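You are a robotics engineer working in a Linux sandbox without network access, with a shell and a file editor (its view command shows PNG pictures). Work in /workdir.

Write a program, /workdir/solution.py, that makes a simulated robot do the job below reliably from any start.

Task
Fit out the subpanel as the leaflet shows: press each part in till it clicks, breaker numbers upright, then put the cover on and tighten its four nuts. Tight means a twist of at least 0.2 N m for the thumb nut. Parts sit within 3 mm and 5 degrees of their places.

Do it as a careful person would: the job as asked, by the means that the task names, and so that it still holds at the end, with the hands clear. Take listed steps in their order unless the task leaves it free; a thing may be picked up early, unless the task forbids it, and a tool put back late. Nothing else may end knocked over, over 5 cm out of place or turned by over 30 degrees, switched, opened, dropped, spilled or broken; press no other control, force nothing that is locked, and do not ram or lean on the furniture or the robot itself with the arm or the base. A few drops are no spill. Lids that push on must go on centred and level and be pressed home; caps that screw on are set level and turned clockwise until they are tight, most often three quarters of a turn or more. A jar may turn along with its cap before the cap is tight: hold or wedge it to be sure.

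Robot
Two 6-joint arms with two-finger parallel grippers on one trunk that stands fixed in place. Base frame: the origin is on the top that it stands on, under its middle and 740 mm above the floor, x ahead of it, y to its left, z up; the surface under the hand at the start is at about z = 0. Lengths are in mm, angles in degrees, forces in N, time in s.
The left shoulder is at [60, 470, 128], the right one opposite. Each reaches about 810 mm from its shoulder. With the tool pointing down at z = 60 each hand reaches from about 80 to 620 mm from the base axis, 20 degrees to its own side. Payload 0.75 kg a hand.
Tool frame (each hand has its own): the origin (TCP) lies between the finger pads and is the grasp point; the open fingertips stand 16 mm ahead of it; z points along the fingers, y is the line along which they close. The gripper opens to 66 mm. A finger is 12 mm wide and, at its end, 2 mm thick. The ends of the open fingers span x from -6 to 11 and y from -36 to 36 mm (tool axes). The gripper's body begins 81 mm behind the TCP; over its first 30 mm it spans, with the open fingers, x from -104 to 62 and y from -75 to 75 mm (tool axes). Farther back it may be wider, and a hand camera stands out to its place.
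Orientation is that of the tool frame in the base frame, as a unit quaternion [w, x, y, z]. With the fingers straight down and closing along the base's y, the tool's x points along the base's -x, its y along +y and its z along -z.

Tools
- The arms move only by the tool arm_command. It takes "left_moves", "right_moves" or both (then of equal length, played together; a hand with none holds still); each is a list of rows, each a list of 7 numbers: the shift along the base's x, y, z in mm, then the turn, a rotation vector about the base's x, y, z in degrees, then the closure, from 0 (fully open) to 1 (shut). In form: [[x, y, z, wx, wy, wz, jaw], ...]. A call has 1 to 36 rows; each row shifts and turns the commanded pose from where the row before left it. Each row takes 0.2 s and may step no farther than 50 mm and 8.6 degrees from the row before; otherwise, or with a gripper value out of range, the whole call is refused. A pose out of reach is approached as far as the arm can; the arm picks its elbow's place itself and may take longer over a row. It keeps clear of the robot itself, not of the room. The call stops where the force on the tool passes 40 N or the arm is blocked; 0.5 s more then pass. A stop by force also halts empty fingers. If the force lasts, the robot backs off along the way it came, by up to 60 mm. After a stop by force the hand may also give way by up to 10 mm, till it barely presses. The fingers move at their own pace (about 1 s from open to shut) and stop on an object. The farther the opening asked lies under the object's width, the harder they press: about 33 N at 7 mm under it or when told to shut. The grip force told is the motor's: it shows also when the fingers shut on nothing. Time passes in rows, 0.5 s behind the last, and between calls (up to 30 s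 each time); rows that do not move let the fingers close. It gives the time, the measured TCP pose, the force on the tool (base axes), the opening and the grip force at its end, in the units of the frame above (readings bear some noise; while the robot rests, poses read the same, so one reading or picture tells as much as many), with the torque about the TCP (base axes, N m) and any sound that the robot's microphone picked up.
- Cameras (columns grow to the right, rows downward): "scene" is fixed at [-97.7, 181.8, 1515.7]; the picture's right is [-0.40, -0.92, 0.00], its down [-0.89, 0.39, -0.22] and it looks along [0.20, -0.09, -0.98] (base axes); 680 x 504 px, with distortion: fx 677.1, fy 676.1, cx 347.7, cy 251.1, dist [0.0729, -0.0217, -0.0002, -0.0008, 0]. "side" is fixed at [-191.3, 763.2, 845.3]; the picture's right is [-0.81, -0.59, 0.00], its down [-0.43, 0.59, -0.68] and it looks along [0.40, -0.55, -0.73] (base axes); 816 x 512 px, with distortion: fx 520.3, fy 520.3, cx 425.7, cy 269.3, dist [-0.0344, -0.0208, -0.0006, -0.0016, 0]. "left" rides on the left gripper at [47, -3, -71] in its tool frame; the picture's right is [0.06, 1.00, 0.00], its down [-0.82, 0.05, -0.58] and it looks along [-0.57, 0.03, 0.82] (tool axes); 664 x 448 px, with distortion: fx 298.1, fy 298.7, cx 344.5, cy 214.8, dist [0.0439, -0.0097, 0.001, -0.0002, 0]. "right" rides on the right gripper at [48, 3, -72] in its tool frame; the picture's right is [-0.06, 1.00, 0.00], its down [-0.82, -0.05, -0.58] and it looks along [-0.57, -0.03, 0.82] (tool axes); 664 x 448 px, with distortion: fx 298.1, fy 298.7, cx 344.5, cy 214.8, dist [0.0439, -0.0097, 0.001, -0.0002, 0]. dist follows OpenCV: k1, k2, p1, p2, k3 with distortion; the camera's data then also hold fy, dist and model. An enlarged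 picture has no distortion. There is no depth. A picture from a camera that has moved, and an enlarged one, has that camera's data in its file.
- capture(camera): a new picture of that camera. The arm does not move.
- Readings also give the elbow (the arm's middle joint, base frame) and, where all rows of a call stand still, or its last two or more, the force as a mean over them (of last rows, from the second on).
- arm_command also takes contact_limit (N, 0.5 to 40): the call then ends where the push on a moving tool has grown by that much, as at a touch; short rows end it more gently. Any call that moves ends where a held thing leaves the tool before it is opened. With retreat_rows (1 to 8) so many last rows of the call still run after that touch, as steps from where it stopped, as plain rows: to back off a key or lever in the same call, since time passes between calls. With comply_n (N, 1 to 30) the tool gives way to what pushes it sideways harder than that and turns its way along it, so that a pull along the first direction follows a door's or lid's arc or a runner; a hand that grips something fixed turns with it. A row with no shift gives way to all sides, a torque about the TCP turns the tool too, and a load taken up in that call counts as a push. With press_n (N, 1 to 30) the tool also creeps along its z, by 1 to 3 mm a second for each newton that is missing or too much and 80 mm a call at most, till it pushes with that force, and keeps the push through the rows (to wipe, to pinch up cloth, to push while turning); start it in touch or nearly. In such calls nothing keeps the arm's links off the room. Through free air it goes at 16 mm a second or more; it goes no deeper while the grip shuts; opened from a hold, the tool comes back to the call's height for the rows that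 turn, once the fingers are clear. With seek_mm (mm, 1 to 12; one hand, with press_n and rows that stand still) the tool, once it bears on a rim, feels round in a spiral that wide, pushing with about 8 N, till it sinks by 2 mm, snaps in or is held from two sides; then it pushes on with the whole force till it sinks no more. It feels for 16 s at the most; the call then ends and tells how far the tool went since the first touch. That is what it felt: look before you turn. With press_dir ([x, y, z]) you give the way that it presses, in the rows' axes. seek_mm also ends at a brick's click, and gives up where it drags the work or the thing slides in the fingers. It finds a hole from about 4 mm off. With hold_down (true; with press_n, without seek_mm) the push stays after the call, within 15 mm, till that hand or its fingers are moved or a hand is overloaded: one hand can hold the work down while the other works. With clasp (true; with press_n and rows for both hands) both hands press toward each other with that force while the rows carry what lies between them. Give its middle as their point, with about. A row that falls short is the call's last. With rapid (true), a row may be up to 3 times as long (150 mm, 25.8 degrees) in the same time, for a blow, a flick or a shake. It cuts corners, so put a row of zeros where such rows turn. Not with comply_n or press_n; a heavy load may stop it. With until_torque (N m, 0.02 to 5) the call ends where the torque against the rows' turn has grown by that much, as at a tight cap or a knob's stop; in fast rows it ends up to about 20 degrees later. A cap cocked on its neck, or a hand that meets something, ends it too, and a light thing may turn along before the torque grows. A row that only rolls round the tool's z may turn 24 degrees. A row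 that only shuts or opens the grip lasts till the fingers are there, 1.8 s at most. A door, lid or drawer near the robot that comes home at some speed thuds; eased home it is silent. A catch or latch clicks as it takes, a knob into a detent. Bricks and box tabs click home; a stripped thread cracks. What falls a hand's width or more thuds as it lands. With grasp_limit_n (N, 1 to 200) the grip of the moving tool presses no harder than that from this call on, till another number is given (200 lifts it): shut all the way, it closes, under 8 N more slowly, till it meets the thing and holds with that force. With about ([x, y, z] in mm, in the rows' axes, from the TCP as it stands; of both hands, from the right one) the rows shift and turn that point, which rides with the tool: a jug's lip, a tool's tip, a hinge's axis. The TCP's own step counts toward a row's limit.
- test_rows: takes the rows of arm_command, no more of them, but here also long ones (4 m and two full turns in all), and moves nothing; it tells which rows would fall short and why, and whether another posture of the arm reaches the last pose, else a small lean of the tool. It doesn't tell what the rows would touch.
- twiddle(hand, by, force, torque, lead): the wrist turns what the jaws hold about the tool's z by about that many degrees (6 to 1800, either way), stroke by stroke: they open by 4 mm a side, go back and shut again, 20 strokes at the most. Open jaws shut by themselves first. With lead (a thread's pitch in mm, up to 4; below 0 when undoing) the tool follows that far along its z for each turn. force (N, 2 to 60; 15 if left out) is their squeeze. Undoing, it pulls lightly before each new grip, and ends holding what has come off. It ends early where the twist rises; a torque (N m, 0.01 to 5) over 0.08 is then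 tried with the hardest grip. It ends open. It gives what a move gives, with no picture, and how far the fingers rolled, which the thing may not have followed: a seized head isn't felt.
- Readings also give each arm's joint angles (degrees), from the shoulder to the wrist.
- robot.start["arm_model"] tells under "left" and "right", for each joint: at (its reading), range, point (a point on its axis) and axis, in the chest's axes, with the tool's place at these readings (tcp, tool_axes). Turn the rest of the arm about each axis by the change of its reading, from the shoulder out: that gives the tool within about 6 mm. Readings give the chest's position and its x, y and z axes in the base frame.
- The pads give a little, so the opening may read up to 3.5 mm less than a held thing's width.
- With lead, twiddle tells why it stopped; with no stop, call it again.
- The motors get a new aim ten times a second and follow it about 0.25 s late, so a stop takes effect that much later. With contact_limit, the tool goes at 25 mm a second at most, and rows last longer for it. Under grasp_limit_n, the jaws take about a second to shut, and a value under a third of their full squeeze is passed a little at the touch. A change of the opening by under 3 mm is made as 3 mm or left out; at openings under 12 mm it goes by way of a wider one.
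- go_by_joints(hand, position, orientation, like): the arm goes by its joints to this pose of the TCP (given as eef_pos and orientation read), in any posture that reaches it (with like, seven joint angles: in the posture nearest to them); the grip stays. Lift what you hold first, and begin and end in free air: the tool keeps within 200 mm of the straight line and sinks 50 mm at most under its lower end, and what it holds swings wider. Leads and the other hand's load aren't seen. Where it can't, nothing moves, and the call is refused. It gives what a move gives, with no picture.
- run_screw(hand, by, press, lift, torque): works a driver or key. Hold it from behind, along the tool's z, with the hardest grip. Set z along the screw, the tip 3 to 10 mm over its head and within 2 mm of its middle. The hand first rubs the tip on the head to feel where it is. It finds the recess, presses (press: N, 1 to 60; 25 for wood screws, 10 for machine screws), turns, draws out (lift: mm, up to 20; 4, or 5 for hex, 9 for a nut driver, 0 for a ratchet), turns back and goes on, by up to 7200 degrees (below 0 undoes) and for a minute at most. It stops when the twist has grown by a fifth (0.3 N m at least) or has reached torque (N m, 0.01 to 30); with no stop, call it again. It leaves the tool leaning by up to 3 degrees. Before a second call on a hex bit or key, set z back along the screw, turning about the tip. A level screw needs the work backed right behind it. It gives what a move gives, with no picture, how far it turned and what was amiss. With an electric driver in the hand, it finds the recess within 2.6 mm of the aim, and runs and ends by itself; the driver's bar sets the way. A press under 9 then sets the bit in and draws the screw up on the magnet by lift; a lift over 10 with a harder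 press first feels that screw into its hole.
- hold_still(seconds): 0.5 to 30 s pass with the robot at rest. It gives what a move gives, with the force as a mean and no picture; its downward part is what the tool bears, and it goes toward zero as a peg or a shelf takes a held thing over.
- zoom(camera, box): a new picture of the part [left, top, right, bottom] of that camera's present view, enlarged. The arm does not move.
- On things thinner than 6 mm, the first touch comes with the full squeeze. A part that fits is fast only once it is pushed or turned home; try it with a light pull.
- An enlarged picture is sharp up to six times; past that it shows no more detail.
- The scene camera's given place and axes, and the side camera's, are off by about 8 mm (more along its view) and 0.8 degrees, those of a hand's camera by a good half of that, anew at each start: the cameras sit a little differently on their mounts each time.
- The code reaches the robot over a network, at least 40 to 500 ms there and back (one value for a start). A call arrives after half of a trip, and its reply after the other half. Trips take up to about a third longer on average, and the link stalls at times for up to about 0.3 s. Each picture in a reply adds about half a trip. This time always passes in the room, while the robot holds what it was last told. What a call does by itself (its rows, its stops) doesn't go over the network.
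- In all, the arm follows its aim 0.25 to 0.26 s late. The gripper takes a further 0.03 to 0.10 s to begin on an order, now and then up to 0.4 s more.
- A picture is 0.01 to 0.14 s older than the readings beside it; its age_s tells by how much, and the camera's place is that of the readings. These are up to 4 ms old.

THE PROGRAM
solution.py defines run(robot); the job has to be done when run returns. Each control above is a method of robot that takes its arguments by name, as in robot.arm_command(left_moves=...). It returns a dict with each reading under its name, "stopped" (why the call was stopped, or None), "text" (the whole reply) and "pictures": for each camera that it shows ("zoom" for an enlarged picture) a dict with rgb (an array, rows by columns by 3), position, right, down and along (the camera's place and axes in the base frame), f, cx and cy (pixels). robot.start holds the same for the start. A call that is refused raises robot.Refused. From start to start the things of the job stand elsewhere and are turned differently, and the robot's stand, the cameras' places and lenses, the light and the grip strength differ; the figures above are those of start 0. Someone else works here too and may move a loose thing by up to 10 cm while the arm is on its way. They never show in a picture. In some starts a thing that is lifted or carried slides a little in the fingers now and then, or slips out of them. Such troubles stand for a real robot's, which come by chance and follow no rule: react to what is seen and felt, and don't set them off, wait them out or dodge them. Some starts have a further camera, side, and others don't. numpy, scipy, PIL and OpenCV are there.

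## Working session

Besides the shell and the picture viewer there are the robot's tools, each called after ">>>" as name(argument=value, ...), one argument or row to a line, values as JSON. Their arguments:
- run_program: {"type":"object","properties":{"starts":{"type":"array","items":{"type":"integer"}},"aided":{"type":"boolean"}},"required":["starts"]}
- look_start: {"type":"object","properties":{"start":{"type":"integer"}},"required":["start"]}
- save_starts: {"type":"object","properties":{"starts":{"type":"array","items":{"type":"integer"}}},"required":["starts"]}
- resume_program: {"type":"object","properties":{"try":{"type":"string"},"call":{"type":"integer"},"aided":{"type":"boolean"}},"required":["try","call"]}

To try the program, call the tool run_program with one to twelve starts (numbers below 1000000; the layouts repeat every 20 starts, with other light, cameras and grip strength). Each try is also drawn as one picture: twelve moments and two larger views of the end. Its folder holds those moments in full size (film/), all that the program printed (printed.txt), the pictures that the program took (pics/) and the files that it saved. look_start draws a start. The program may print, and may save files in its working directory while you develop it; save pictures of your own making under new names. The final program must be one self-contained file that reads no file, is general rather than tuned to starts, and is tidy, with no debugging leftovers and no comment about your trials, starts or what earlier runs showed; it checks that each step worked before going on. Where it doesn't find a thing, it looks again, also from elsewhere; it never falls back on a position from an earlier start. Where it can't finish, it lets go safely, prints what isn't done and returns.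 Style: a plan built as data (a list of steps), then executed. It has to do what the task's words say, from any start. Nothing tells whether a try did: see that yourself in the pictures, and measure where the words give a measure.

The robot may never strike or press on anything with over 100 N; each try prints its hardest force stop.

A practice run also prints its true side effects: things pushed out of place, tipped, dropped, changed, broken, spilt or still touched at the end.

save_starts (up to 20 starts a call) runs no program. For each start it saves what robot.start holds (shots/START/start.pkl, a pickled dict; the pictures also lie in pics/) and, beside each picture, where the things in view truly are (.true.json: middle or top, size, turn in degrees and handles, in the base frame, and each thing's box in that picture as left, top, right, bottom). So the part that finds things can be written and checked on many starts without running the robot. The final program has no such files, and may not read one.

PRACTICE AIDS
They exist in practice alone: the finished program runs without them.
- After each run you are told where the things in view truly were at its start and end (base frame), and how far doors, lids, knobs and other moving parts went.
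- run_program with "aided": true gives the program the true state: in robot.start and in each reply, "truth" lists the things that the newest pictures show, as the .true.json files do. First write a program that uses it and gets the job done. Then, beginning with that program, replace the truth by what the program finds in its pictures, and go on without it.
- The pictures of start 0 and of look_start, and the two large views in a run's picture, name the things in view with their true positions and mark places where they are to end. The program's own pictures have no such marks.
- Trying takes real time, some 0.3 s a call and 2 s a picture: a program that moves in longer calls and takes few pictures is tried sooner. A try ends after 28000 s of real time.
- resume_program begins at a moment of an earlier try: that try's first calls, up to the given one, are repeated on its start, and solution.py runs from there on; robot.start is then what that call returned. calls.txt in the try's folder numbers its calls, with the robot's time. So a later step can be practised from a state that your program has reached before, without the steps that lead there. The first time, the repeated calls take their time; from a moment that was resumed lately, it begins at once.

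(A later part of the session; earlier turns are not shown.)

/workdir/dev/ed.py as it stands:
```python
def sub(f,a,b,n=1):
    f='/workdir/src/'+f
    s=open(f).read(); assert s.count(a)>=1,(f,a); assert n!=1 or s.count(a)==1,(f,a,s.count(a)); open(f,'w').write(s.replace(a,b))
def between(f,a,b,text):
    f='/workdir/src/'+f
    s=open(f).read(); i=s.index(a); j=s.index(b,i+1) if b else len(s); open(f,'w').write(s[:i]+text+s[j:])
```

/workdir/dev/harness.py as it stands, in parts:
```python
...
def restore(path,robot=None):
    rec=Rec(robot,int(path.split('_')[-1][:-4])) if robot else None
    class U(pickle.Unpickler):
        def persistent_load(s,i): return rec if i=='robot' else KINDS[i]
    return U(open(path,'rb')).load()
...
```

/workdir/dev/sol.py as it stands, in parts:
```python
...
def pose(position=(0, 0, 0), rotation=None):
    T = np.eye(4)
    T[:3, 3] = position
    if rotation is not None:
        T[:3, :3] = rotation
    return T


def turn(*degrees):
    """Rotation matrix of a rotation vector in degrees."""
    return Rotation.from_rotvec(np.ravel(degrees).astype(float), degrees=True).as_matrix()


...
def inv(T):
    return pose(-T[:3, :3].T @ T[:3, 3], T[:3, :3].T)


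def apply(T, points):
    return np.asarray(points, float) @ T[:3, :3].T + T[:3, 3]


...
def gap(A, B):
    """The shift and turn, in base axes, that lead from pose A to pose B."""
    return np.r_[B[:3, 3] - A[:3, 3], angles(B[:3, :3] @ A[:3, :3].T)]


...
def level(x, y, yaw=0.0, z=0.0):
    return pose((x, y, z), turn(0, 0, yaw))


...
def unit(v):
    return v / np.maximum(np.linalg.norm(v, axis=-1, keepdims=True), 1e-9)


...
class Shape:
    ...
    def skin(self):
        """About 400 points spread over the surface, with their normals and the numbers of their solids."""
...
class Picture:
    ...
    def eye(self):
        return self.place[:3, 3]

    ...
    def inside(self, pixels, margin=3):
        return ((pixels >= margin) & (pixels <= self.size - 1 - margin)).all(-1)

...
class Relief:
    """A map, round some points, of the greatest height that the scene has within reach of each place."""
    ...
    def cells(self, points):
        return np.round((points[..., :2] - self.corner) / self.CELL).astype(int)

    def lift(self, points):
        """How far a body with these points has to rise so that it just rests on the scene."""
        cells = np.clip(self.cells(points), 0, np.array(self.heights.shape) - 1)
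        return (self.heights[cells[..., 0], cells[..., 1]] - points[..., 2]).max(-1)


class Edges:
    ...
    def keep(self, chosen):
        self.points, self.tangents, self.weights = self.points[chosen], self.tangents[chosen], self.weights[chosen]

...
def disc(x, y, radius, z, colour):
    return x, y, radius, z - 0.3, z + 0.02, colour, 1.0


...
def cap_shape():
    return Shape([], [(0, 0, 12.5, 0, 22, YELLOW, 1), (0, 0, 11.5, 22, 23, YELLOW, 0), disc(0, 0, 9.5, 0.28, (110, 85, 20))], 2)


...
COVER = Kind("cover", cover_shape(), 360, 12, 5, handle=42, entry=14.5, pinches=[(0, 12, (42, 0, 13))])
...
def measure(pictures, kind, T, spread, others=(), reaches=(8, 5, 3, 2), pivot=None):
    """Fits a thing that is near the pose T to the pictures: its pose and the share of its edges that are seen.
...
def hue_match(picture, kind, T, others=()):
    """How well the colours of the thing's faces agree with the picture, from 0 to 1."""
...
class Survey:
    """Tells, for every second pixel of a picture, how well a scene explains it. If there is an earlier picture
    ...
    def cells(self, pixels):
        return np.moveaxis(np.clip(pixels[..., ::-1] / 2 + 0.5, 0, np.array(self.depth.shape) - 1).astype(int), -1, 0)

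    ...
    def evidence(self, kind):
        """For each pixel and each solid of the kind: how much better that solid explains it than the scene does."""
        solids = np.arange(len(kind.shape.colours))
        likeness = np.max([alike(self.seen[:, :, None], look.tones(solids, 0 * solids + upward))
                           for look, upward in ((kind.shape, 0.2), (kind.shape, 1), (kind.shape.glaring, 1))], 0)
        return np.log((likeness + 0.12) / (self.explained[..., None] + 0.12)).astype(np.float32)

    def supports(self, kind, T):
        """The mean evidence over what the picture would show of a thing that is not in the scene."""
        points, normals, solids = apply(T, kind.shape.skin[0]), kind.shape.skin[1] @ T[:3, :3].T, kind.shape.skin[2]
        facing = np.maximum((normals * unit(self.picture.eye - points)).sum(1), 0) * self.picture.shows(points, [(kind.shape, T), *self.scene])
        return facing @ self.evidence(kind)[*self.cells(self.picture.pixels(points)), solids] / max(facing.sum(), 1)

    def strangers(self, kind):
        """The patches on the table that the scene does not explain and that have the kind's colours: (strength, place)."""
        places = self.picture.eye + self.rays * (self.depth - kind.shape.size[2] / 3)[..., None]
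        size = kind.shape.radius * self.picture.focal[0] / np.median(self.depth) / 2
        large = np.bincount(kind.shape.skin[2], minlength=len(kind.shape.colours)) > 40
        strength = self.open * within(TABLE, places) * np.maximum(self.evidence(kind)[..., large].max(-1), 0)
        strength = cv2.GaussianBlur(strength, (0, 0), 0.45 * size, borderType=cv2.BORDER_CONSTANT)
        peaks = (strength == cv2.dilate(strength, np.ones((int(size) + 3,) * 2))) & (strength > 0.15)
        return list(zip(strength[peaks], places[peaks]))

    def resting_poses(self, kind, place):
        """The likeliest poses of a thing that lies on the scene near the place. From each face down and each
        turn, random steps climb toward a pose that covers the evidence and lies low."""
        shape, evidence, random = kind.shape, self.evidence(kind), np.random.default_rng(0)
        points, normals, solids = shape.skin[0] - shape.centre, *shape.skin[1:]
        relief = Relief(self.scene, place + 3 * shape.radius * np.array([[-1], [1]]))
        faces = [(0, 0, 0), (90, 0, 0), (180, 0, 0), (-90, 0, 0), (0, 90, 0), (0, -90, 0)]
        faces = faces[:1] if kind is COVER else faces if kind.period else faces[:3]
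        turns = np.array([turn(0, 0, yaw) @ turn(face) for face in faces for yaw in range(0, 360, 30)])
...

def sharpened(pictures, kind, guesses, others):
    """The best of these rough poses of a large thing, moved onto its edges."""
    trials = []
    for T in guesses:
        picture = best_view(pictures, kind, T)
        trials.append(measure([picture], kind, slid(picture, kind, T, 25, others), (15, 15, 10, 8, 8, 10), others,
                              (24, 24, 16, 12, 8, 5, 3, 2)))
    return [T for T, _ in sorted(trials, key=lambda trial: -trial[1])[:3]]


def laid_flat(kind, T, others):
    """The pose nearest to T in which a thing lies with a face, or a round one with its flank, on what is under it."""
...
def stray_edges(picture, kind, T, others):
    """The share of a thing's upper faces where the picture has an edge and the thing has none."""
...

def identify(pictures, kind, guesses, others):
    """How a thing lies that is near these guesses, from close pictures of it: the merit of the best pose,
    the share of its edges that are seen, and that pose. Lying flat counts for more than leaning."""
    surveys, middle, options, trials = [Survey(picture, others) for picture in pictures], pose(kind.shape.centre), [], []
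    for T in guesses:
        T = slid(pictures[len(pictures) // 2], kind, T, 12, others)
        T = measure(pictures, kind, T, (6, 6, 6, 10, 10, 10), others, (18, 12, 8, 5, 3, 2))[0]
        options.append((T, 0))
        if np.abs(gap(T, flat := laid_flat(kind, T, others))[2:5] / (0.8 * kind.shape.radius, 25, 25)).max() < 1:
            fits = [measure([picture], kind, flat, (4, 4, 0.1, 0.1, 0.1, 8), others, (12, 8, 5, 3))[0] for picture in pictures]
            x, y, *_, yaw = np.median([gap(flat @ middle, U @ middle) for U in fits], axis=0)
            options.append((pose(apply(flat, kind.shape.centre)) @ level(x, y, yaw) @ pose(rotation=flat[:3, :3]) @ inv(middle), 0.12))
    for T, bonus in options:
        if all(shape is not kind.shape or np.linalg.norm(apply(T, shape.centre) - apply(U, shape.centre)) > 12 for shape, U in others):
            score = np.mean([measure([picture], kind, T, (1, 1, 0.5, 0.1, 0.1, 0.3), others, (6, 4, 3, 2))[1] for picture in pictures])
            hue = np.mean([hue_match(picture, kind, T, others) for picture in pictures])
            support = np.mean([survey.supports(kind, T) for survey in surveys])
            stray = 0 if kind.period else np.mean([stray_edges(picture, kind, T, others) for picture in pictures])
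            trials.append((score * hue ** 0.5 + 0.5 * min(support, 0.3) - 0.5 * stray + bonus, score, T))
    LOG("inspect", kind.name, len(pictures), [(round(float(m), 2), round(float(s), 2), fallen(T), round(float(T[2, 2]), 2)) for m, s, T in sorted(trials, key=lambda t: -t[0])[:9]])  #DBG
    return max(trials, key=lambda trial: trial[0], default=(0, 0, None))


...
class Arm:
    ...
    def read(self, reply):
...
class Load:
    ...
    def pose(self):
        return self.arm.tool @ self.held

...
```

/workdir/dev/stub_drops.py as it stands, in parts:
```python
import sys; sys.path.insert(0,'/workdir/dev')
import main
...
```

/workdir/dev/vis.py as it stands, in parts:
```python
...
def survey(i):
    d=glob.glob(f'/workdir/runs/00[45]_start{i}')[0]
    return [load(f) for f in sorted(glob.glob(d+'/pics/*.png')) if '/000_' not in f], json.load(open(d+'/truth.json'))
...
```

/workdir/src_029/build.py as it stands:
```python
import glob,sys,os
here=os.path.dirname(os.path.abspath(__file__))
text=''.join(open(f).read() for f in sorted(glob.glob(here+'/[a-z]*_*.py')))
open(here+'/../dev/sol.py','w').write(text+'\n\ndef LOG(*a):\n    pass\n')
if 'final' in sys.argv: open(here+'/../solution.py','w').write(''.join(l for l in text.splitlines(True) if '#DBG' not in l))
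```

```bash
cd /workdir; cp -r src src_031; grep -v settle runs/031_start52/log.txt | awk '/checkpoint main breaker/{p=1} p' | cut -c1-240 | head -40
```

```text
#281 checkpoint main breaker in slots 1 and 2
#281 route double breaker right False tilt 0.26 0.21 0.0 [ 376.55 -276.37   -1.64] [140.   4.   0.]
#283 reset [-0.21 -0.37  0.14  0.08 -0.36 -0.36] [ 2.22  2.49  7.07  0.51 -0.97  0.01]
#284 spot double breaker 0.63 0.94 [-1.19 -0.67 -1.42 -0.07  0.09  0.39]
#287 gripped double breaker 43.4 [-0.32  0.12 -0.23  0.36 -0.09 -0.4 ]
#288 standing 0.57 [ 0.07 -0.66 -0.   -0.   -0.    0.5 ] [-0.36 -0.37 -1.96 -0.81  0.01 -0.63]
#289 >> arm_command stopped in row 25 (right hand): the held thing left the tool; the commanded pose is now the measured one ['stopped in row 25 (right hand): the held thing left the tool; the commanded pose is now the measured one']
#289 FAILED main breaker in slots 1 and 2 the right hand lost what it held
#293 reset [ 0.04 -1.52 -0.9   0.16  0.05 -0.17] [ 0.59 -0.1  -4.98 -0.53 -0.04 -0.02]
#293 checkpoint failed
#309 lost ['double breaker']
#309 lead double breaker 0.81 [149.08 -25.31  22.42]
#315 inspect double breaker 3 [(0.56, 0.43, 2, -0.7), (0.55, 0.29, 1, -0.0), (0.54, 0.28, 1, 0.0), (0.53, 0.39, 1, 0.04), (0.51, 0.25, 1, -0.0), (0.51, 0.37, 2, -0.81), (0.49, 0.36, 2, -0.76), (0.46, 0.32, 1, -0.55), (0.45, 0.19, 1, 0.0)]
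#315 found [140.08 -21.61  26.19] [-0.71  0.05 -0.7 ] [-0.7   0.    0.71] False
#315 righting double breaker left [(np.float64(0.9), 2, 51.7, array([145., -22.,  42.]), array([ 0.26,  0.02, -0.97])), (np.float64(0.1), 1, 51.7, array([140.,  85.,  46.]), array([ 0.  ,  0.5 , -0.87]))]
#318 reset [ 0.26 -0.53  0.15 -0.47 -0.38  0.34] [ 2.47 -1.14  7.35 -0.84  0.31  0.08]
#319 spot double breaker 0.36 0.87 [ 8.98 -1.32 -0.11  0.03 -0.1   1.99]
#319 FAILED main breaker in slots 1 and 2 the double breaker is not where it was
#322 checkpoint failed
#338 lost ['double breaker']
#338 lead double breaker 0.8 [149.08 -25.31  22.42]
#344 inspect double breaker 3 [(0.57, 0.44, 2, -0.71), (0.57, 0.43, 2, -0.71), (0.55, 0.41, 1, 0.03), (0.55, 0.28, 1, 0.0), (0.54, 0.28, 1, -0.0), (0.52, 0.26, 1, 0.0), (0.5, 0.36, 2, -0.75), (0.46, 0.32, 1, -0.41), (0.46, 0.32, 1, 0.1)]
#344 found [140.09 -21.92  25.79] [-0.71  0.04 -0.71] [-0.71  0.01  0.71] False
#344 righting double breaker left [(np.float64(0.9), 2, 51.7, array([145., -22.,  42.]), array([ 0.26,  0.01, -0.97])), (np.float64(0.1), 1, 51.7, array([140.,  85.,  46.]), array([ 0.  ,  0.5 , -0.87]))]
#347 reset [ 0.13 -0.65  0.14 -0.2  -0.35  0.19] [ 1.23 -1.    4.02 -0.3   0.07  0.  ]
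#348 spot double breaker 0.35 0.86 [10.22 -1.67  0.14 -0.01  0.03  0.55]
#348 FAILED main breaker in slots 1 and 2 the double breaker is not where it was
#351 checkpoint failed
#367 lost ['double breaker']
#367 lead double breaker 0.8 [149.08 -25.31  22.42]
#373 inspect double breaker 3 [(0.55, 0.42, 2, -0.7), (0.54, 0.28, 1, -0.0), (0.52, 0.26, 1, 0.0), (0.51, 0.37, 1, 0.03), (0.5, 0.36, 2, -0.83), (0.49, 0.35, 1, 0.03), (0.46, 0.32, 1, -0.42), (0.46, 0.19, 1, -0.0), (0.45, 0.19, 1, -0.0)]
#373 found [140.17 -21.51  26.34] [-0.71  0.06 -0.7 ] [-0.7  -0.    0.71] False
#373 righting double breaker left [(np.float64(0.9), 2, 51.7, array([145., -22.,  42.]), array([ 0.26,  0.03, -0.97])), (np.float64(0.1), 1, 51.7, array([140.,  85.,  46.]), array([ 0.  ,  0.5 , -0.87]))]
#376 reset [ 0.26 -0.5  -0.01 -0.13 -0.24  0.3 ] [ 2.69 -0.63  2.11 -0.1   0.16  0.11]
#377 spot double breaker 0.29 0.91 [ 9.57 -0.35  0.08 -0.13 -0.07  3.  ]
#377 FAILED main breaker in slots 1 and 2 the double breaker is not where it was
#380 checkpoint failed
#396 lost ['double breaker']
#396 lead double breaker 0.81 [149.08 -25.31  22.42]
#402 inspect double breaker 3 [(0.56, 0.43, 1, 0.03), (0.56, 0.43, 2, -0.7), (0.54, 0.28, 1, 0.0), (0.54, 0.28, 1, -0.0), (0.52, 0.26, 1, -0.0), (0.51, 0.38, 1, 0.02), (0.5, 0.37, 1, 0.09), (0.5, 0.37, 2, -0.75), (0.49, 0.36, 2, -0.85)]
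```

```bash
cd /workdir && grep -v settle runs/031_start58/log.txt | awk '/checkpoint neutral/{p=1} p' | cut -c1-260 | head -50
```

```text
#138 checkpoint neutral bar
#138 route neutral bar right False tilt 0.26 0.03 0.01 [ 209.1  -409.88  -92.02] [140.   4.   0.]
#140 reset [ 0.08 -0.    0.01  0.03 -0.22  0.16] [ 2.96  0.66  1.34  0.23 -0.59  0.14]
#141 spot neutral bar 0.76 0.95 [-1.34 -0.98  0.2  -0.01 -0.01 -0.05]
#144 gripped neutral bar 8.8 [-0.3  -0.73 -0.35  0.13  0.07  0.18]
#145 standing 0.65 [-0.29  0.01  0.    0.    0.   -0.41] [-0.1  -0.1   0.34 -0.04  0.15  0.04]
#147 hold neutral bar 0.45 3.91 [ 0.03 -1.62  1.87  2.15 -0.21 -0.13]
#149 put [141.31   4.2    0.01   0.33  -0.03  -0.41] -0.16 [ 0.4 -1.1  5.8]
#152 route neutral bar left True tilt 0.26 0.0 0.12 [141.54   4.15 179.61] [ 409.74  141.02 -179.33]
#155 reset [-0.07 -0.91  0.22 -0.07 -0.47 -0.15] [-1.19 -1.92  4.75 -0.55 -0.03  0.11]
#156 spot neutral bar 0.73 0.97 [ 0.16  1.41  0.34 -0.   -0.   -0.27]
#159 gripped neutral bar 8.8 [ 0.14  0.4   0.21 -0.07 -0.03 -0.38]
#160 standing 0.55 [ 0.13 -0.13  0.   -0.   -0.    0.38] [ 0.02 -0.1   1.12  0.86  0.07 -0.08]
#161 >> arm_command stopped in row 23 (left hand): the held thing left the tool; the commanded pose is now the measured one ['stopped in row 23 (left hand): the held thing left the tool; the commanded pose is now the measured one']
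#161 FAILED neutral bar the left hand lost what it held
#165 reset [ 0.09 -1.58 -0.39 -0.08 -0.47  0.12] [-0.66  0.3  -2.54  0.41  0.53  0.08]
#165 checkpoint failed
#181 lost ['neutral bar']
#181 lead neutral bar 0.9 [320.29 131.4   27.72]
#187 inspect neutral bar 3 [(0.8, 0.69, 1, -0.48), (0.8, 0.69, 1, -0.45), (0.8, 0.69, 1, -0.45), (0.79, 0.69, 1, -0.45), (0.74, 0.64, 1, -0.53), (0.73, 0.62, 2, -0.88), (0.73, 0.63, 2, -0.91), (0.73, 0.62, 2, -0.87), (0.72, 0.47, 2, -1.0)]
#187 found [320.15 130.96  35.59] [ 0.87  0.12 -0.48] [-0.48 -0.04 -0.88] False
#187 righting neutral bar left [(np.float64(2.5), 1, 60, array([322., 131.,  48.]), array([-0.15,  0.  , -0.99])), (np.float64(1.9), 1, 60, array([128.,  56.,  21.]), array([-0.  , -0.34, -0.94]))]
#189 reset [-0.13 -0.68 -0.24 -0.03 -0.01  0.15] [-0.03 -1.76  4.17 -0.49 -0.43 -0.17]
#190 spot neutral bar 0.44 0.89 [ 0.75  1.54 -0.07 -0.    0.   -0.05]
#193 gripped neutral bar 58.9 [ 0.59 -0.43  0.18 -0.06  0.22 -0.09]
#194 standing 0.58 [ 0.87 -0.08 -1.58 -0.56  0.01 -0.31] [ 1.52  0.11  1.01  0.07 -1.78 -0.33]
#196 hold neutral bar 0.45 13.09 [ 10.98  -0.46   4.1   -0.05 -26.79  -0.34]
#198 put [128.99  57.51  18.32  67.87  67.67 -69.96] 9.1 [-0.3  3.5 17.9]
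#200 FAILED neutral bar something lies where the neutral bar was to be put
#204 hold neutral bar 0.51 11.41 [  9.67  -0.21   3.08   0.29 -23.52  -0.41]
#206 put [128.43 135.24  10.11  69.2   69.23 -69.11] 0.95 [ 0.3  0.7 11.7]
#212 checkpoint failed
#212 righting neutral bar left [(np.float64(1.1), 1, 25.1, array([132., 123.,  20.]), array([-0.,  0., -1.])), (np.float64(0.6), 1, 25.1, array([128., 120.,  20.]), array([ 0.,  0., -1.]))]
#214 reset [-0.01 -0.37  0.05 -0.16 -0.3   0.14] [-0.12 -1.95  5.56 -0.65  0.02  0.02]
#215 spot neutral bar 0.36 0.95 [-0.65 -1.92  0.16 -0.   -0.   -0.25]
#215 FAILED neutral bar the neutral bar is not where it was
#218 checkpoint failed
#234 lost ['neutral bar']
#234 lead neutral bar 0.67 [129.74 121.28   8.35]
#240 inspect neutral bar 3 [(0.74, 0.49, 1, 0.0), (0.74, 0.48, 1, -0.0), (0.74, 0.48, 1, 0.0), (0.59, 0.46, 1, 0.65), (0.59, 0.45, 1, -0.42), (0.58, 0.44, 1, -0.42), (0.58, 0.45, 1, -0.68), (0.57, 0.44, 1, -0.35), (0.57, 0.43, 0, 0.77)]
#240 found [128.21 120.79   9.1 ] [ 0. -1.  0.] [0. 0. 1.] False
#240 righting neutral bar left [(np.float64(1.1), 1, 25.1, array([132., 121.,  20.]), array([-0., -0., -1.])), (np.float64(0.6), 1, 25.1, array([128., 120.,  20.]), array([ 0.,  0., -1.]))]
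#242 reset [ 0.01 -0.35  0.09  0.04 -0.32  0.09] [ 0.82 -2.97  5.34 -0.75 -0.16  0.01]
#243 spot neutral bar 0.38 0.93 [-0.11 -0.44 -0.11 -0.    0.01  0.1 ]
#243 FAILED neutral bar the neutral bar is not where it was
#246 checkpoint failed
#262 lost ['neutral bar']
#262 lead neutral bar 0.67 [129.74 121.28   8.35]
#268 inspect neutral bar 3 [(0.76, 0.5, 1, 0.0), (0.76, 0.5, 1, 0.0), (0.75, 0.5, 1, -0.0), (0.65, 0.52, 1, 0.63), (0.61, 0.48, 1, 0.66), (0.61, 0.47, 1, -0.33), (0.6, 0.47, 1, -0.33), (0.58, 0.45, 1, -0.66), (0.57, 0.45, 1, -0.66)]
#268 found [128.24 120.37   9.1 ] [-0. -1.  0.] [ 0. -0. -1.] False
```

```bash
cd /workdir && grep -v settle runs/031_start53/log.txt | awk '/checkpoint lug cover 2/{p=1} p' | cut -c1-220 | head -75
```

```text
#262 checkpoint lug cover 2
#262 route lug cover right False tilt 0.26 0.0 0.0 [ 392.68 -320.52  -74.71] [140.   4. -15.]
#265 reset [ 0.18 -0.31 -0.02  0.03 -0.25  0.17] [ 2.98 -1.    5.6   0.18 -0.63 -0.08]
#266 spot lug cover 0.67 0.93 [-0.73 -1.4   0.22 -0.05  0.01  0.  ]
#269 gripped lug cover 0.0 [-0.3  -0.21 -0.92  0.05  0.27  0.06]
#269 FAILED lug cover 2 the fingers missed the lug cover
#272 checkpoint failed
#287 lost ['lug cover']
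#287 lead lug cover 1.5 [ 441.43 -411.51    7.39]
#293 inspect lug cover 3 [(0.87, 0.71, 0, 1.0), (0.74, 0.69, 0, 1.0), (0.58, 0.37, 1, -0.0), (0.57, 0.36, 1, -0.0), (0.57, 0.36, 1, -0.0), (0.55, 0.34, 1, -0.0), (0.53, 0.32, 1, 0.0), (0.53, 0.3, 1, -0.0), (0.53, 0.32, 1
#293 found [ 440.15 -410.12   11.51] [ 0. -0.  1.] [ 0.4  -0.92 -0.  ] True
#293 route lug cover right False tilt 0.26 0.0 0.0 [ 440.15 -410.13  -81.61] [140.   4. -15.]
#295 reset [-0.   -0.42  0.06  0.18 -0.37  0.11] [ 1.82  0.12  5.28 -0.12 -0.6   0.31]
#296 spot lug cover 0.71 0.79 [-0.11  0.4   0.13  0.03  0.02 -0.  ]
#299 gripped lug cover 23.7 [ 0.26 -0.18 -0.74  0.08  0.12  0.06]
#300 standing 0.73 [ 0.03 -0.27 -0.    0.   -0.   -0.  ] [ 0.39  0.6  -1.65  0.38 -0.11 -0.  ]
#301 >> arm_command stopped in row 7 (right hand): the held thing left the tool; the commanded pose is now the measured one ['stopped in row 7 (right hand): the held thing left the tool; the commanded pose is now the mea
#301 FAILED lug cover 2 the right hand lost what it held
#305 reset [ 0.13 -0.88 -0.73  0.11  0.11  0.04] [-0.06 -0.7  -2.27 -0.18  0.15  0.01]
#305 checkpoint failed
#320 lost ['lug cover']
#320 lead lug cover 1.51 [ 426.17 -383.26    7.43]
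#326 inspect lug cover 3 [(0.59, 0.39, 1, 0.0), (0.57, 0.36, 1, -0.0), (0.57, 0.35, 1, -0.0), (0.53, 0.31, 1, 0.0), (0.53, 0.3, 1, -0.0), (0.53, 0.3, 1, -0.0), (0.52, 0.3, 1, 0.0), (0.5, 0.42, 1, 0.33), (0.5, 0.42, 1, 0.
#326 found [ 423.13 -383.64   12.5 ] [-0.29  0.96  0.  ] [-0.9  -0.27 -0.33] False
#326 righting lug cover right [(np.float64(3.6), 1, 25, array([ 420., -377.,   22.]), array([ 0.27, -0.72, -0.64])), (np.float64(0.8), 0, 25, array([ 366., -368.,   18.]), array([-0.64,  0.  , -0.77]))]
#328 reset [ 0.32 -0.47  0.13 -0.45 -0.18  0.47] [ 1.08  0.67  3.44  0.8   0.   -0.32]
#329 spot lug cover 0.46 0.9 [ 0.41  1.84 -0.06 -0.   -0.   -4.5 ]
#333 gripped lug cover 23.7 [-0.84 -0.78  0.35  0.25 -0.01  0.16]
#334 standing 0.15 [0. 0. 0. 0. 0. 0.] [0. 0. 0. 0. 0. 0.]
#336 hold lug cover 0.23 2.27 [ 0.54 -1.64 -0.99 -2.09 -0.65  0.  ]
#338 put [ 356.55 -368.71    0.96    0.04   -0.09 -104.95] 0.92 [2.4 0.2 8.6]
#347 inspect lug cover 3 [(0.79, 0.64, 1, 0.0), (0.71, 0.57, 1, -0.0), (0.64, 0.61, 1, 0.04), (0.6, 0.48, 0, 1.0), (0.6, 0.6, 1, 0.12), (0.56, 0.45, 0, 1.0), (0.48, 0.5, 0, 1.0), (0.46, 0.47, 0, 1.0), (0.39, 0.27, 2, -1.
#347 found [ 355.09 -368.52   12.5 ] [-1.   -0.02  0.  ] [ 0.02 -1.   -0.05] False
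#347 righting lug cover right [(np.float64(3.7), 1, 25, array([ 350., -366.,   23.]), array([ 0.65, -0.15, -0.75])), (np.float64(0.9), 0, 25, array([ 342., -356.,   19.]), array([-0.69, -0.  , -0.72]))]
#349 reset [ 0.23 -0.18  0.19 -0.47 -0.44  0.41] [ 2.4   1.12  4.05  0.26 -0.28 -0.4 ]
#350 spot lug cover 0.73 0.98 [-0.09 -0.25 -0.31 -0.    0.02 -0.98]
#354 gripped lug cover 23.7 [ 0.06  1.7  -0.43 -0.35 -0.15 -0.31]
#355 standing 0.66 [ 0.35  0.05  0.08 -0.   -0.    0.  ] [ 0.23 -0.2  -0.8   1.15  0.18  0.01]
#357 hold lug cover 0.67 0.42 [-0.01 -0.09 -0.16 -0.83 -0.13 -0.  ]
#359 put [ 332.58 -357.98    0.93    5.29   -4.46 -104.82] -0.38 [ 0.6 -0.5  7.4]
#368 inspect lug cover 3 [(0.54, 0.68, 0, 1.0), (0.53, 0.68, 0, 1.0), (0.42, 0.51, 2, -1.0), (0.4, 0.67, 0, 1.0), (0.37, 0.63, 0, 1.0), (0.26, 0.45, 2, -1.0), (0.24, 0.36, 1, 0.0), (0.24, 0.36, 1, -0.0), (0.14, 0.36, 1, 
#368 found [ 335.98 -357.97   11.51] [-0.  0.  1.] [-0.38 -0.92  0.  ] True
#368 route lug cover right False tilt 0.26 0.0 0.0 [ 335.98 -357.98  -67.58] [140.   4. -15.]
#370 reset [ 0.15 -0.28  0.06 -0.37 -0.32  0.36] [ 2.08  0.46  4.21  0.26 -0.57  0.21]
#371 spot lug cover 0.64 0.86 [ 0.19 -0.36  0.18 -0.03 -0.01 -0.  ]
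#374 gripped lug cover 22.6 [ 0.55 -0.07 -0.11 -0.17  0.16  0.18]
#375 standing 0.69 [ 0.33 -0.2  -0.    0.    0.   -0.  ] [-0.01  0.13 -0.03  0.5   0.41 -0.  ]
#377 hold lug cover 0.78 0.57 [ 0.15  0.28 -0.35  0.56 -0.18 -0.01]
#379 put [141.13   4.23   0.5    0.34  -0.46 -14.9 ] 0.38 [-0.5 -2.1  7.1]
#382 route lug cover left True tilt 0.26 0.0 5.06 [ 141.12    4.37 -164.87] [417.41 131.16 -89.38]
#385 reset [ 0.1  -0.5   0.12 -0.04 -0.46 -0.13] [ 1.18 -1.41  7.24 -0.81 -0.05  0.16]
#386 spot lug cover 0.71 0.81 [ 1.28 -0.52  0.1   0.   -0.01  0.  ]
#390 gripped lug cover 23.7 [-0.56  0.06  0.07 -0.08  0.19  0.06]
#391 standing 0.57 [-0.18  0.42  0.    0.    0.   -0.  ] [-0.11  0.21 -0.1   0.61  0.21 -0.  ]
#393 hold lug cover 0.8 0.87 [-0.04  0.04  0.6   0.94  0.05 -0.  ]
#396 lower 4 [ 0.19 -0.3  17.77 -0.04  0.02 -0.17] [ 0.31 -0.22  9.95] [0. 0.]
#397 lower 6 [ 0.19 -0.3  17.77 -0.04  0.02 -0.17] [-0.79  0.48  9.68] [0. 0.]
#398 lower 8 [ 0.29 -0.3  17.77 -0.04  0.01 -0.17] [ 0.39  0.63 11.58] [0. 0.]
#401 hold lug cover 0.81 1.05 [-0.09 -0.39  0.93 -0.    0.19  0.  ]
#404 lower 4 [-0.51  0.18 17.68 -0.06  0.16  0.02] [ 0.14 -0.47  8.01] [-0.75  0.75]
#405 lower 6 [-0.56  0.24 17.68 -0.19  0.02  0.02] [ 0.45 -0.78 12.39] [-0.75  0.75]
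#406 lower 8 [-0.55  0.22 17.68 -0.22  0.03  0.03] [ 1.07 -0.97 13.18] [-0.75  0.75]
#409 hold lug cover 0.82 0.78 [-0.07 -0.19  0.71 -0.04  0.2   0.  ]
#412 lower 4 [ 0.83  0.68 17.75 -0.13 -0.12 -0.13] [ 0.68 -1.11  9.14] [1. 1.]
#413 lower 6 [ 0.83  0.68 17.75 -0.13 -0.12 -0.13] [ 0.23 -0.82 10.61] [1. 1.]
#414 lower 8 [ 0.82  0.68 17.66 -0.13 -0.12 -0.13] [ 1.49 -0.58 13.15] [1. 1.]
#417 hold lug cover 0.85 0.68 [-0.14 -0.02  0.56  0.33  0.35  0.  ]
#424 lower 4 [ 0.26 -1.77 17.65 -0.06 -0.32 -0.02] [-0.01  0.44  8.92] [-0.75 -1.5 ]
#425 lower 6 [ 0.26 -1.77 17.55 -0.05 -0.32 -0.02] [-0.21  0.26 10.27] [-0.75 -1.5 ]
#426 lower 8 [ 0.36 -1.77 17.55 -0.06 -0.33 -0.02] [ 0.57  0.69 12.89] [-0.75 -1.5 ]
#429 hold lug cover 0.78 0.97 [-0.01 -0.25  0.87  0.21 -0.05 -0.  ]
#432 lower 4 [-1.55 -1.09 17.69 -0.02  0.09 -0.23] [-0.63  0.3   8.31] [-1.75 -0.75]
#433 lower 6 [-1.55 -1.09 17.69 -0.02  0.09 -0.23] [-0.49  0.11 12.01] [-1.75 -0.75]
#434 lower 8 [-1.53 -1.11 17.68 -0.04  0.06 -0.23] [-0.2  -0.1  11.61] [-1.75 -0.75]
#437 hold lug cover 0.84 1.19 [-0.03 -0.22  0.99  0.56  0.01 -0.  ]
```

```bash
cd /workdir && python - <<'E'
import cv2,numpy as np,glob
fs=['031_start52/insp_0315.png','031_start58/insp_0187.png','031_start58/insp_0240.png','031_start53/insp_0326.png','031_start53/insp_0347.png','031_start53/insp_0368.png']
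ims=[cv2.imread('runs/'+f) for f in fs]
cv2.imwrite('/tmp/a.png',cv2.resize(np.vstack([np.hstack(ims[i:i+2]) for i in range(0,6,2)]),None,fx=1.2,fy=1.2))
E
```

```text
(no output)
```

View /tmp/a.png

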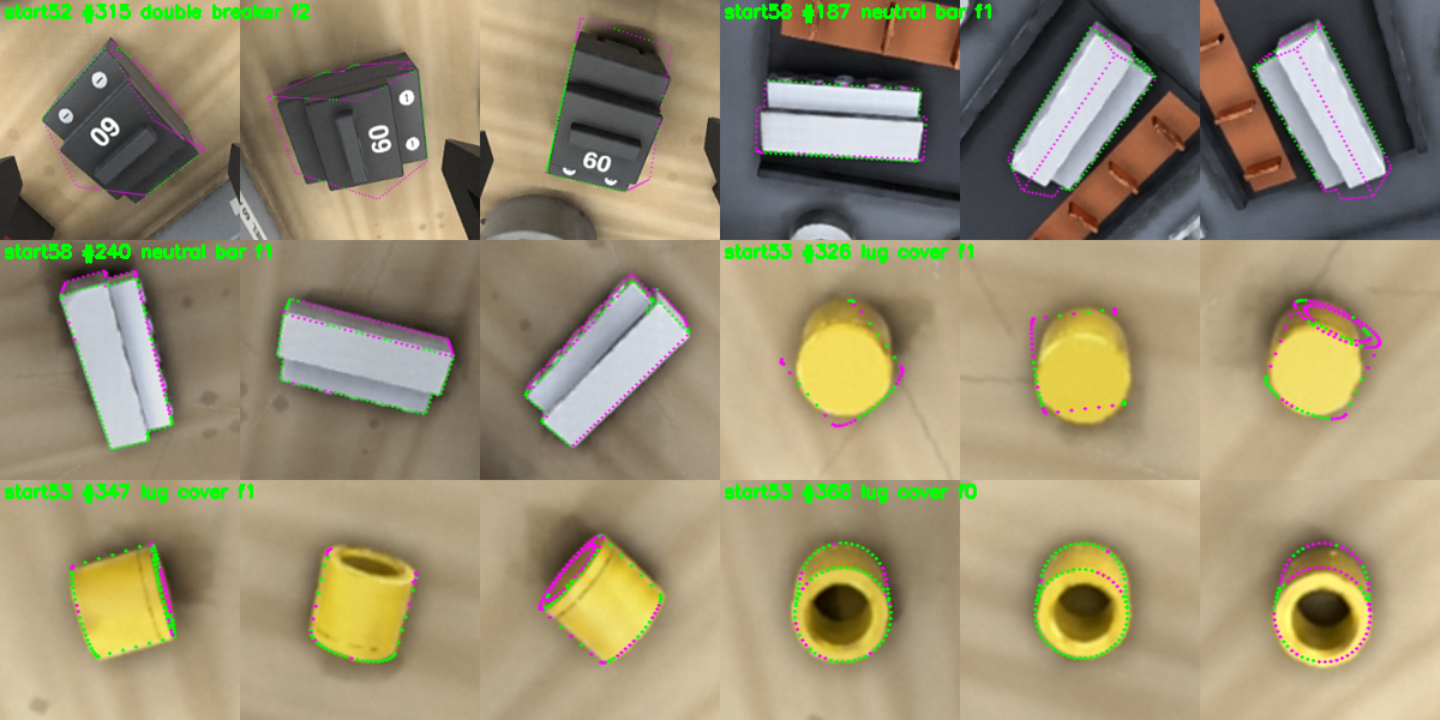

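```bash
cd /workdir
cat > /tmp/t.py <<'E'
import sys; sys.path.insert(0,'/workdir/dev')
from harness import *
from sol import *
import glob,collections
c=collections.Counter(); L=[]
for f in sorted(glob.glob('runs/0*/insp_*.pkl')):
    try: kind,guesses,others,pics,T,ok=restore(f)
    except Exception as e: c['bad '+f[5:8]+str(e)[:60]]+=1; continue
    if ok and pics: c[f[5:8],kind.name]+=1; L.append((f,kind.name,apply(T,kind.shape.centre).round().tolist()))
print(c)
seen=[];keep=[]
for f,k,p in L:
    d=f.split('/')[1]
    if k=='cover' or any(d==a and k==b and np.abs(np.subtract(p,q)).max()<6 for a,b,q in seen): continue
    seen.append((d,k,p)); keep.append(f)
print(len(keep)); open('dev/cases.txt','w').write('\n'.join(keep))
E
python /tmp/t.py; grep -h "spot" runs/029*/log.txt runs/03*/log.txt | awk '{for(i=1;i<=NF;i++) if($i ~ /^[0-9]\.[0-9]+$/){ if ($i<0.5) print $0; break}}' | cut -c1-100 | awk '{$1="";print}' | sort | awk '{printf "%s |", $0} NR%2==0{print ""}'
```

```text
Counter({('030', 'thumb nut'): 19, ('027', 'bushing'): 14, ('029', 'neutral bar'): 6, ('030', 'cover'): 6, ('031', 'double breaker'): 6, ('031', 'neutral bar'): 6, ('031', 'lug cover'): 4, ('029', 'thumb nut'): 3, ('027', 'ground bar'): 2, ('029', 'lug cover'): 2, ('031', 'bushing'): 2, ('027', 'neutral bar'): 1, ('027', 'lug cover'): 1, ('029', 'ground bar'): 1, ('029', 'bushing'): 1, ('029', 'red breaker'): 1, ('030', 'red breaker'): 1, ('031', 'ground bar'): 1})
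61
 spot double breaker 0.27 0.83 [ 0.41 2.39 -0.66 -0.04 0.07 -0.79] | spot double breaker 0.29 0.85 [ 0.3 2.43 -0.61 -0.02 0.07 0.24] |
 spot double breaker 0.29 0.91 [ 9.57 -0.35 0.08 -0.13 -0.07 3. ] | spot double breaker 0.34 0.81 [10.22 -1.07 0.01 -0.06 0.04 1.93] |
 spot double breaker 0.35 0.86 [10.22 -1.67 0.14 -0.01 0.03 0.55] | spot double breaker 0.36 0.87 [ 8.98 -1.32 -0.11 0.03 -0.1 1.99] |
 spot lug cover 0.46 0.9 [ 0.41 1.84 -0.06 -0. -0. -4.5 ] | spot neutral bar 0.35 0.96 [-0.12 0.14 -0.01 0. 0.01 -0.14] |
 spot neutral bar 0.36 0.95 [-0.65 -1.92 0.16 -0. -0. -0.25] | spot neutral bar 0.37 0.97 [ 0.07 -0.12 0.05 -0. 0.01 -0.09] |
 spot neutral bar 0.38 0.93 [-0.11 -0.44 -0.11 -0. 0.01 0.1 ] | spot neutral bar 0.39 0.93 [-0.25 0.14 -0.14 -0. 0.04 0.34] |
 spot neutral bar 0.44 0.89 [ 0.75 1.54 -0.07 -0. 0. -0.05] | spot thumb nut 0.35 0.53 [ 0.41 -0.4 0.03 -0. 0. -0. ] |
 spot thumb nut 0.38 0.58 [ 0.1 -0.83 -0.03 -0. -0.01 -0. ] | spot thumb nut 0.4 0.8 [ 0.76 -0.04 0.07 0.01 0. 0. ] |
 spot thumb nut 0.41 0.9 [ 0.9 -0.26 0.17 -0.01 0. -0. ] | spot thumb nut 0.42 0.82 [ 0.98 1.06 0.18 0.01 -0.01 -0. ] |
 spot thumb nut 0.44 0.87 [ 0.36 -0.28 0.09 -0.01 -0. -0. ] | spot thumb nut 0.46 0.8 [ 0.78 0.3 0.18 0.01 -0.01 -0. ] |
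 spot thumb nut 0.47 0.84 [ 0.13 0.01 0.17 -0. -0.02 -0. ] | spot thumb nut 0.47 0.92 [ 0.49 -0.77 0.16 0. -0.01 0. ] |
 spot thumb nut 0.48 0.92 [-1.08 -0.19 0.12 0.02 -0. -0. ] |
```

```bash
cd /workdir && python - <<'E'
import sys; sys.path.insert(0,'dev')
from ed import *
between('c_find.py','''    def supports(self''','''    def strangers(''','''    def support(self, kind, turns, middles):
        """The evidence for each of many poses of a thing that is not in the scene, given as turns about its middle."""
        points, normals, solids = kind.shape.skin
        cloud = middles[..., None, :] + (points - kind.shape.centre) @ turns.swapaxes(-1, -2)
        pixels, toward = self.picture.pixels(cloud), unit(self.picture.eye - middles)
        row, column = self.cells(pixels)
        shown = self.picture.inside(pixels) & (np.linalg.norm(cloud - self.picture.eye, axis=-1) < self.depth[row, column] + 4)
        facing = np.maximum((toward[..., None, :] @ turns @ normals.T)[..., 0, :], 0)
        return (shown * facing * self.evidence(kind)[row, column, solids]).mean(-1)

''')
between('c_find.py','''    def resting_poses(self''','''def sharpened(''','''
def resting_poses(surveys, kind, place, flat, count):
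    """The likeliest poses of a thing that lies on the scene near the place, flat or leaning. From each face down
    and each turn, random steps climb toward a pose that covers the evidence and lies low."""
    shape, random = kind.shape, np.random.default_rng(0)
    inner = (shape.skin[0] - shape.centre)[::2]
    relief = Relief(surveys[0].scene, place + 3 * shape.radius * np.array([[-1], [1]]))
    faces = [(0, 0, 0), (90, 0, 0), (180, 0, 0), (-90, 0, 0), (0, 90, 0), (0, -90, 0)]
    faces = faces[:1] if kind is COVER else faces if kind.period == 360 else faces[:3] + faces[5:] * bool(kind.period)
    turns = np.array([turn(0, 0, yaw) @ turn(face) for face in faces for yaw in range(0, 360, 45)])
    middles, rows = np.tile(place, (len(turns), 1)), np.arange(len(turns))
    for spread in np.geomspace(1, 0.07, 16):
        steps = random.normal(size=(len(turns), 20, 6)) * spread * np.r_[[0.35 * shape.radius] * 3, 14, 14, 20]
        steps[:, 0], steps[:, :20 if flat else 7, 3:5] = 0, 0
        turns = Rotation.from_rotvec(steps[..., 3:].reshape(-1, 3), degrees=True).as_matrix().reshape(-1, 20, 3, 3) @ turns[:, None]
        middles = middles[:, None] + steps[..., :3]
        middles[..., 2] += relief.lift(middles[:, :, None] + inner @ turns.swapaxes(2, 3) * (0.85, 0.85, 1))
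        merits = np.mean([survey.support(kind, turns, middles) for survey in surveys], 0) - 0.03 * middles[..., 2] / shape.radius
        best = merits.argmax(1)
        turns, middles, merits = turns[rows, best], middles[rows, best], merits[rows, best]
    return distinct(kind, [pose(middles[i], turns[i]) @ pose(-shape.centre) for i in np.argsort(-merits)])[:count]


def differ(kind, A, B):
    """Whether two poses of a thing are clearly not the same."""
    marks = np.eye(3)[0 if kind.period else 2:] * kind.shape.radius + kind.shape.centre
    twins = [B, B @ level(0, 0, 180)] if kind.period == 180 else [B]
    return all(np.abs(apply(A, marks) - apply(twin, marks)).max() > 0.35 * kind.shape.radius for twin in twins)


def distinct(kind, poses):
    kept = []
    for T in poses:
        kept += [T] * all(differ(kind, T, other) for other in kept)
    return kept


''')
between('c_find.py','''def identify(''',None,'''def unrest(kind, T, others):
    """How far a thing would drop from a pose, by falling and by toppling a little."""
    middle = apply(T, kind.shape.centre)
    tilts = np.array([turn(8 * x, 8 * y, 0) for x, y in product((0, 1, -1), repeat=2)])
    cloud = middle + (apply(T, kind.shape.points) - middle) @ tilts.swapaxes(1, 2) * (0.95, 0.95, 1)
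    lifts = Relief(others, cloud.reshape(-1, 3)).lift(cloud)
    return max(-lifts[0], 0), lifts[0] - lifts.min()


def identify(pictures, kind, guesses, others):
    """How a thing lies that is near these guesses, from close pictures of it: (merit, pose), the best first."""
    surveys, middle, trials = [Survey(picture, others) for picture in pictures], pose(kind.shape.centre), []
    place = apply(guesses[0], kind.shape.centre)
    if kind is not COVER:
        guesses = [*guesses[:3], *resting_poses(surveys, kind, place, True, 9), *resting_poses(surveys, kind, place, False, 4)]
    options = []
    for T in guesses:
        flat = laid_flat(kind, T, others)
        T = measure(pictures, kind, T, (6, 6, 6, 10, 10, 10), others, (18, 12, 8, 5, 3, 2))[0]
        options.append((T, 0))
        if kind is COVER: flat = laid_flat(kind, T, others)
        if np.abs(gap(T @ middle, flat @ middle)[2]) < 0.8 * kind.shape.radius:
            fits = [measure([picture], kind, flat, (4, 4, 0.1, 0.1, 0.1, 8), others, (12, 8, 5, 3))[0] for picture in pictures]
            x, y, *_, yaw = np.median([gap(flat @ middle, U @ middle) for U in fits], axis=0)
            options.append((pose(apply(flat, kind.shape.centre)) @ level(x, y, yaw) @ pose(rotation=flat[:3, :3]) @ inv(middle), 1))
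    for T, flat in options:
        if all(shape is not kind.shape or np.linalg.norm(apply(T, shape.centre) - apply(U, shape.centre)) > 12 for shape, U in others):
            score = np.mean([measure([picture], kind, T, (1, 1, 0.5, 0.1, 0.1, 0.3), others, (6, 4, 3, 2))[1] for picture in pictures])
            hue = np.mean([hue_match(picture, kind, T, others) for picture in pictures])
            support = np.mean([survey.support(kind, T[:3, :3], apply(T, kind.shape.centre)) for survey in surveys])
            stray = np.mean([stray_edges(picture, kind, T, others) for picture in pictures])
            trials.append((T, flat, score, hue, support, stray, *unrest(kind, T, others)))
    return trials
''')
sub('b_models.py','disc(0, 0, 9.5, 0.28, (110, 85, 20))','disc(0, 0, 9, 0.28, (80, 62, 15))')
E
python src/build.py
cat > dev/t_feat.py <<'E'
"""features of all candidate poses for the saved inspections -> feats/NAME.pkl"""
from harness import *
from sol import *
import sys,sol
os.makedirs('/workdir/feats',exist_ok=True)
for f in open('/workdir/dev/cases.txt').read().split()[int(sys.argv[1])::2]:
    out='/workdir/feats/'+f[5:].replace('/','_')
    if os.path.exists(out): continue
    kind,guesses,others,pics,T0,ok=restore(f); t=time.time()
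    pickle.dump((f,identify(pics,kind,guesses,others)),open(out,'wb')); print(f,kind.name,round(time.time()-t),flush=True)
E
cat shots/*/pics/*scene.true.json 2>/dev/null | head -c 900; (timeout 560 python dev/t_feat.py 0 > /tmp/o0 2>&1 & timeout 560 python dev/t_feat.py 1 > /tmp/o1 2>&1; wait); tail -n 3 /tmp/o0 /tmp/o1; ls feats | wc -l
```

```text
{"time_s": 0.0, "things": [{"name": "panel cover", "centre": [297.0, 490.0, 13.0], "size": [296.0, 236.0, 26.0], "yaw": -90.0, "tilt": 0, "foot_top_z": [0.0, 26.0], "box": [71, 222, 233, 370]}, {"name": "cable bushing", "centre": [503.0, -80.0, 11.0], "size": [32.0, 32.0, 22.0], "yaw": -121.0, "tilt": 0, "foot_top_z": [0.0, 22.0], "box": [339, 112, 353, 126]}, {"name": "cable bushing", "centre": [361.0, -99.0, 11.0], "size": [32.0, 32.0, 22.0], "yaw": -86.0, "tilt": 0, "foot_top_z": [0.0, 22.0], "box": [371, 160, 385, 175]}, {"name": "cable bushing", "centre": [444.0, -204.0, 11.0], "size": [32.0, 32.0, 22.0], "yaw": -82.0, "tilt": 0, "foot_top_z": [0.0, 22.0]}, {"name": "neutral bar", "centre": [180.0, -375.0, 13.0], "size": [60.0, 18.0, 26.0], "yaw": 20.0, "tilt": 0, "foot_top_z": [0.0, 26.0], "box": [505, 178, 530, 202]}, {"name": "ground bar", "centre": [294.0, -378.0, 13.0], "size":==> /tmp/o0 <==
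runs/030_start45/insp_313.pkl thumb nut 17
runs/030_start47/insp_262.pkl thumb nut 30
runs/031_start52/insp_102.pkl bushing 13

==> /tmp/o1 <==
runs/031_start52/insp_315.pkl double breaker 33
runs/031_start53/insp_293.pkl lug cover 11
runs/031_start53/insp_347.pkl lug cover 12
54
```

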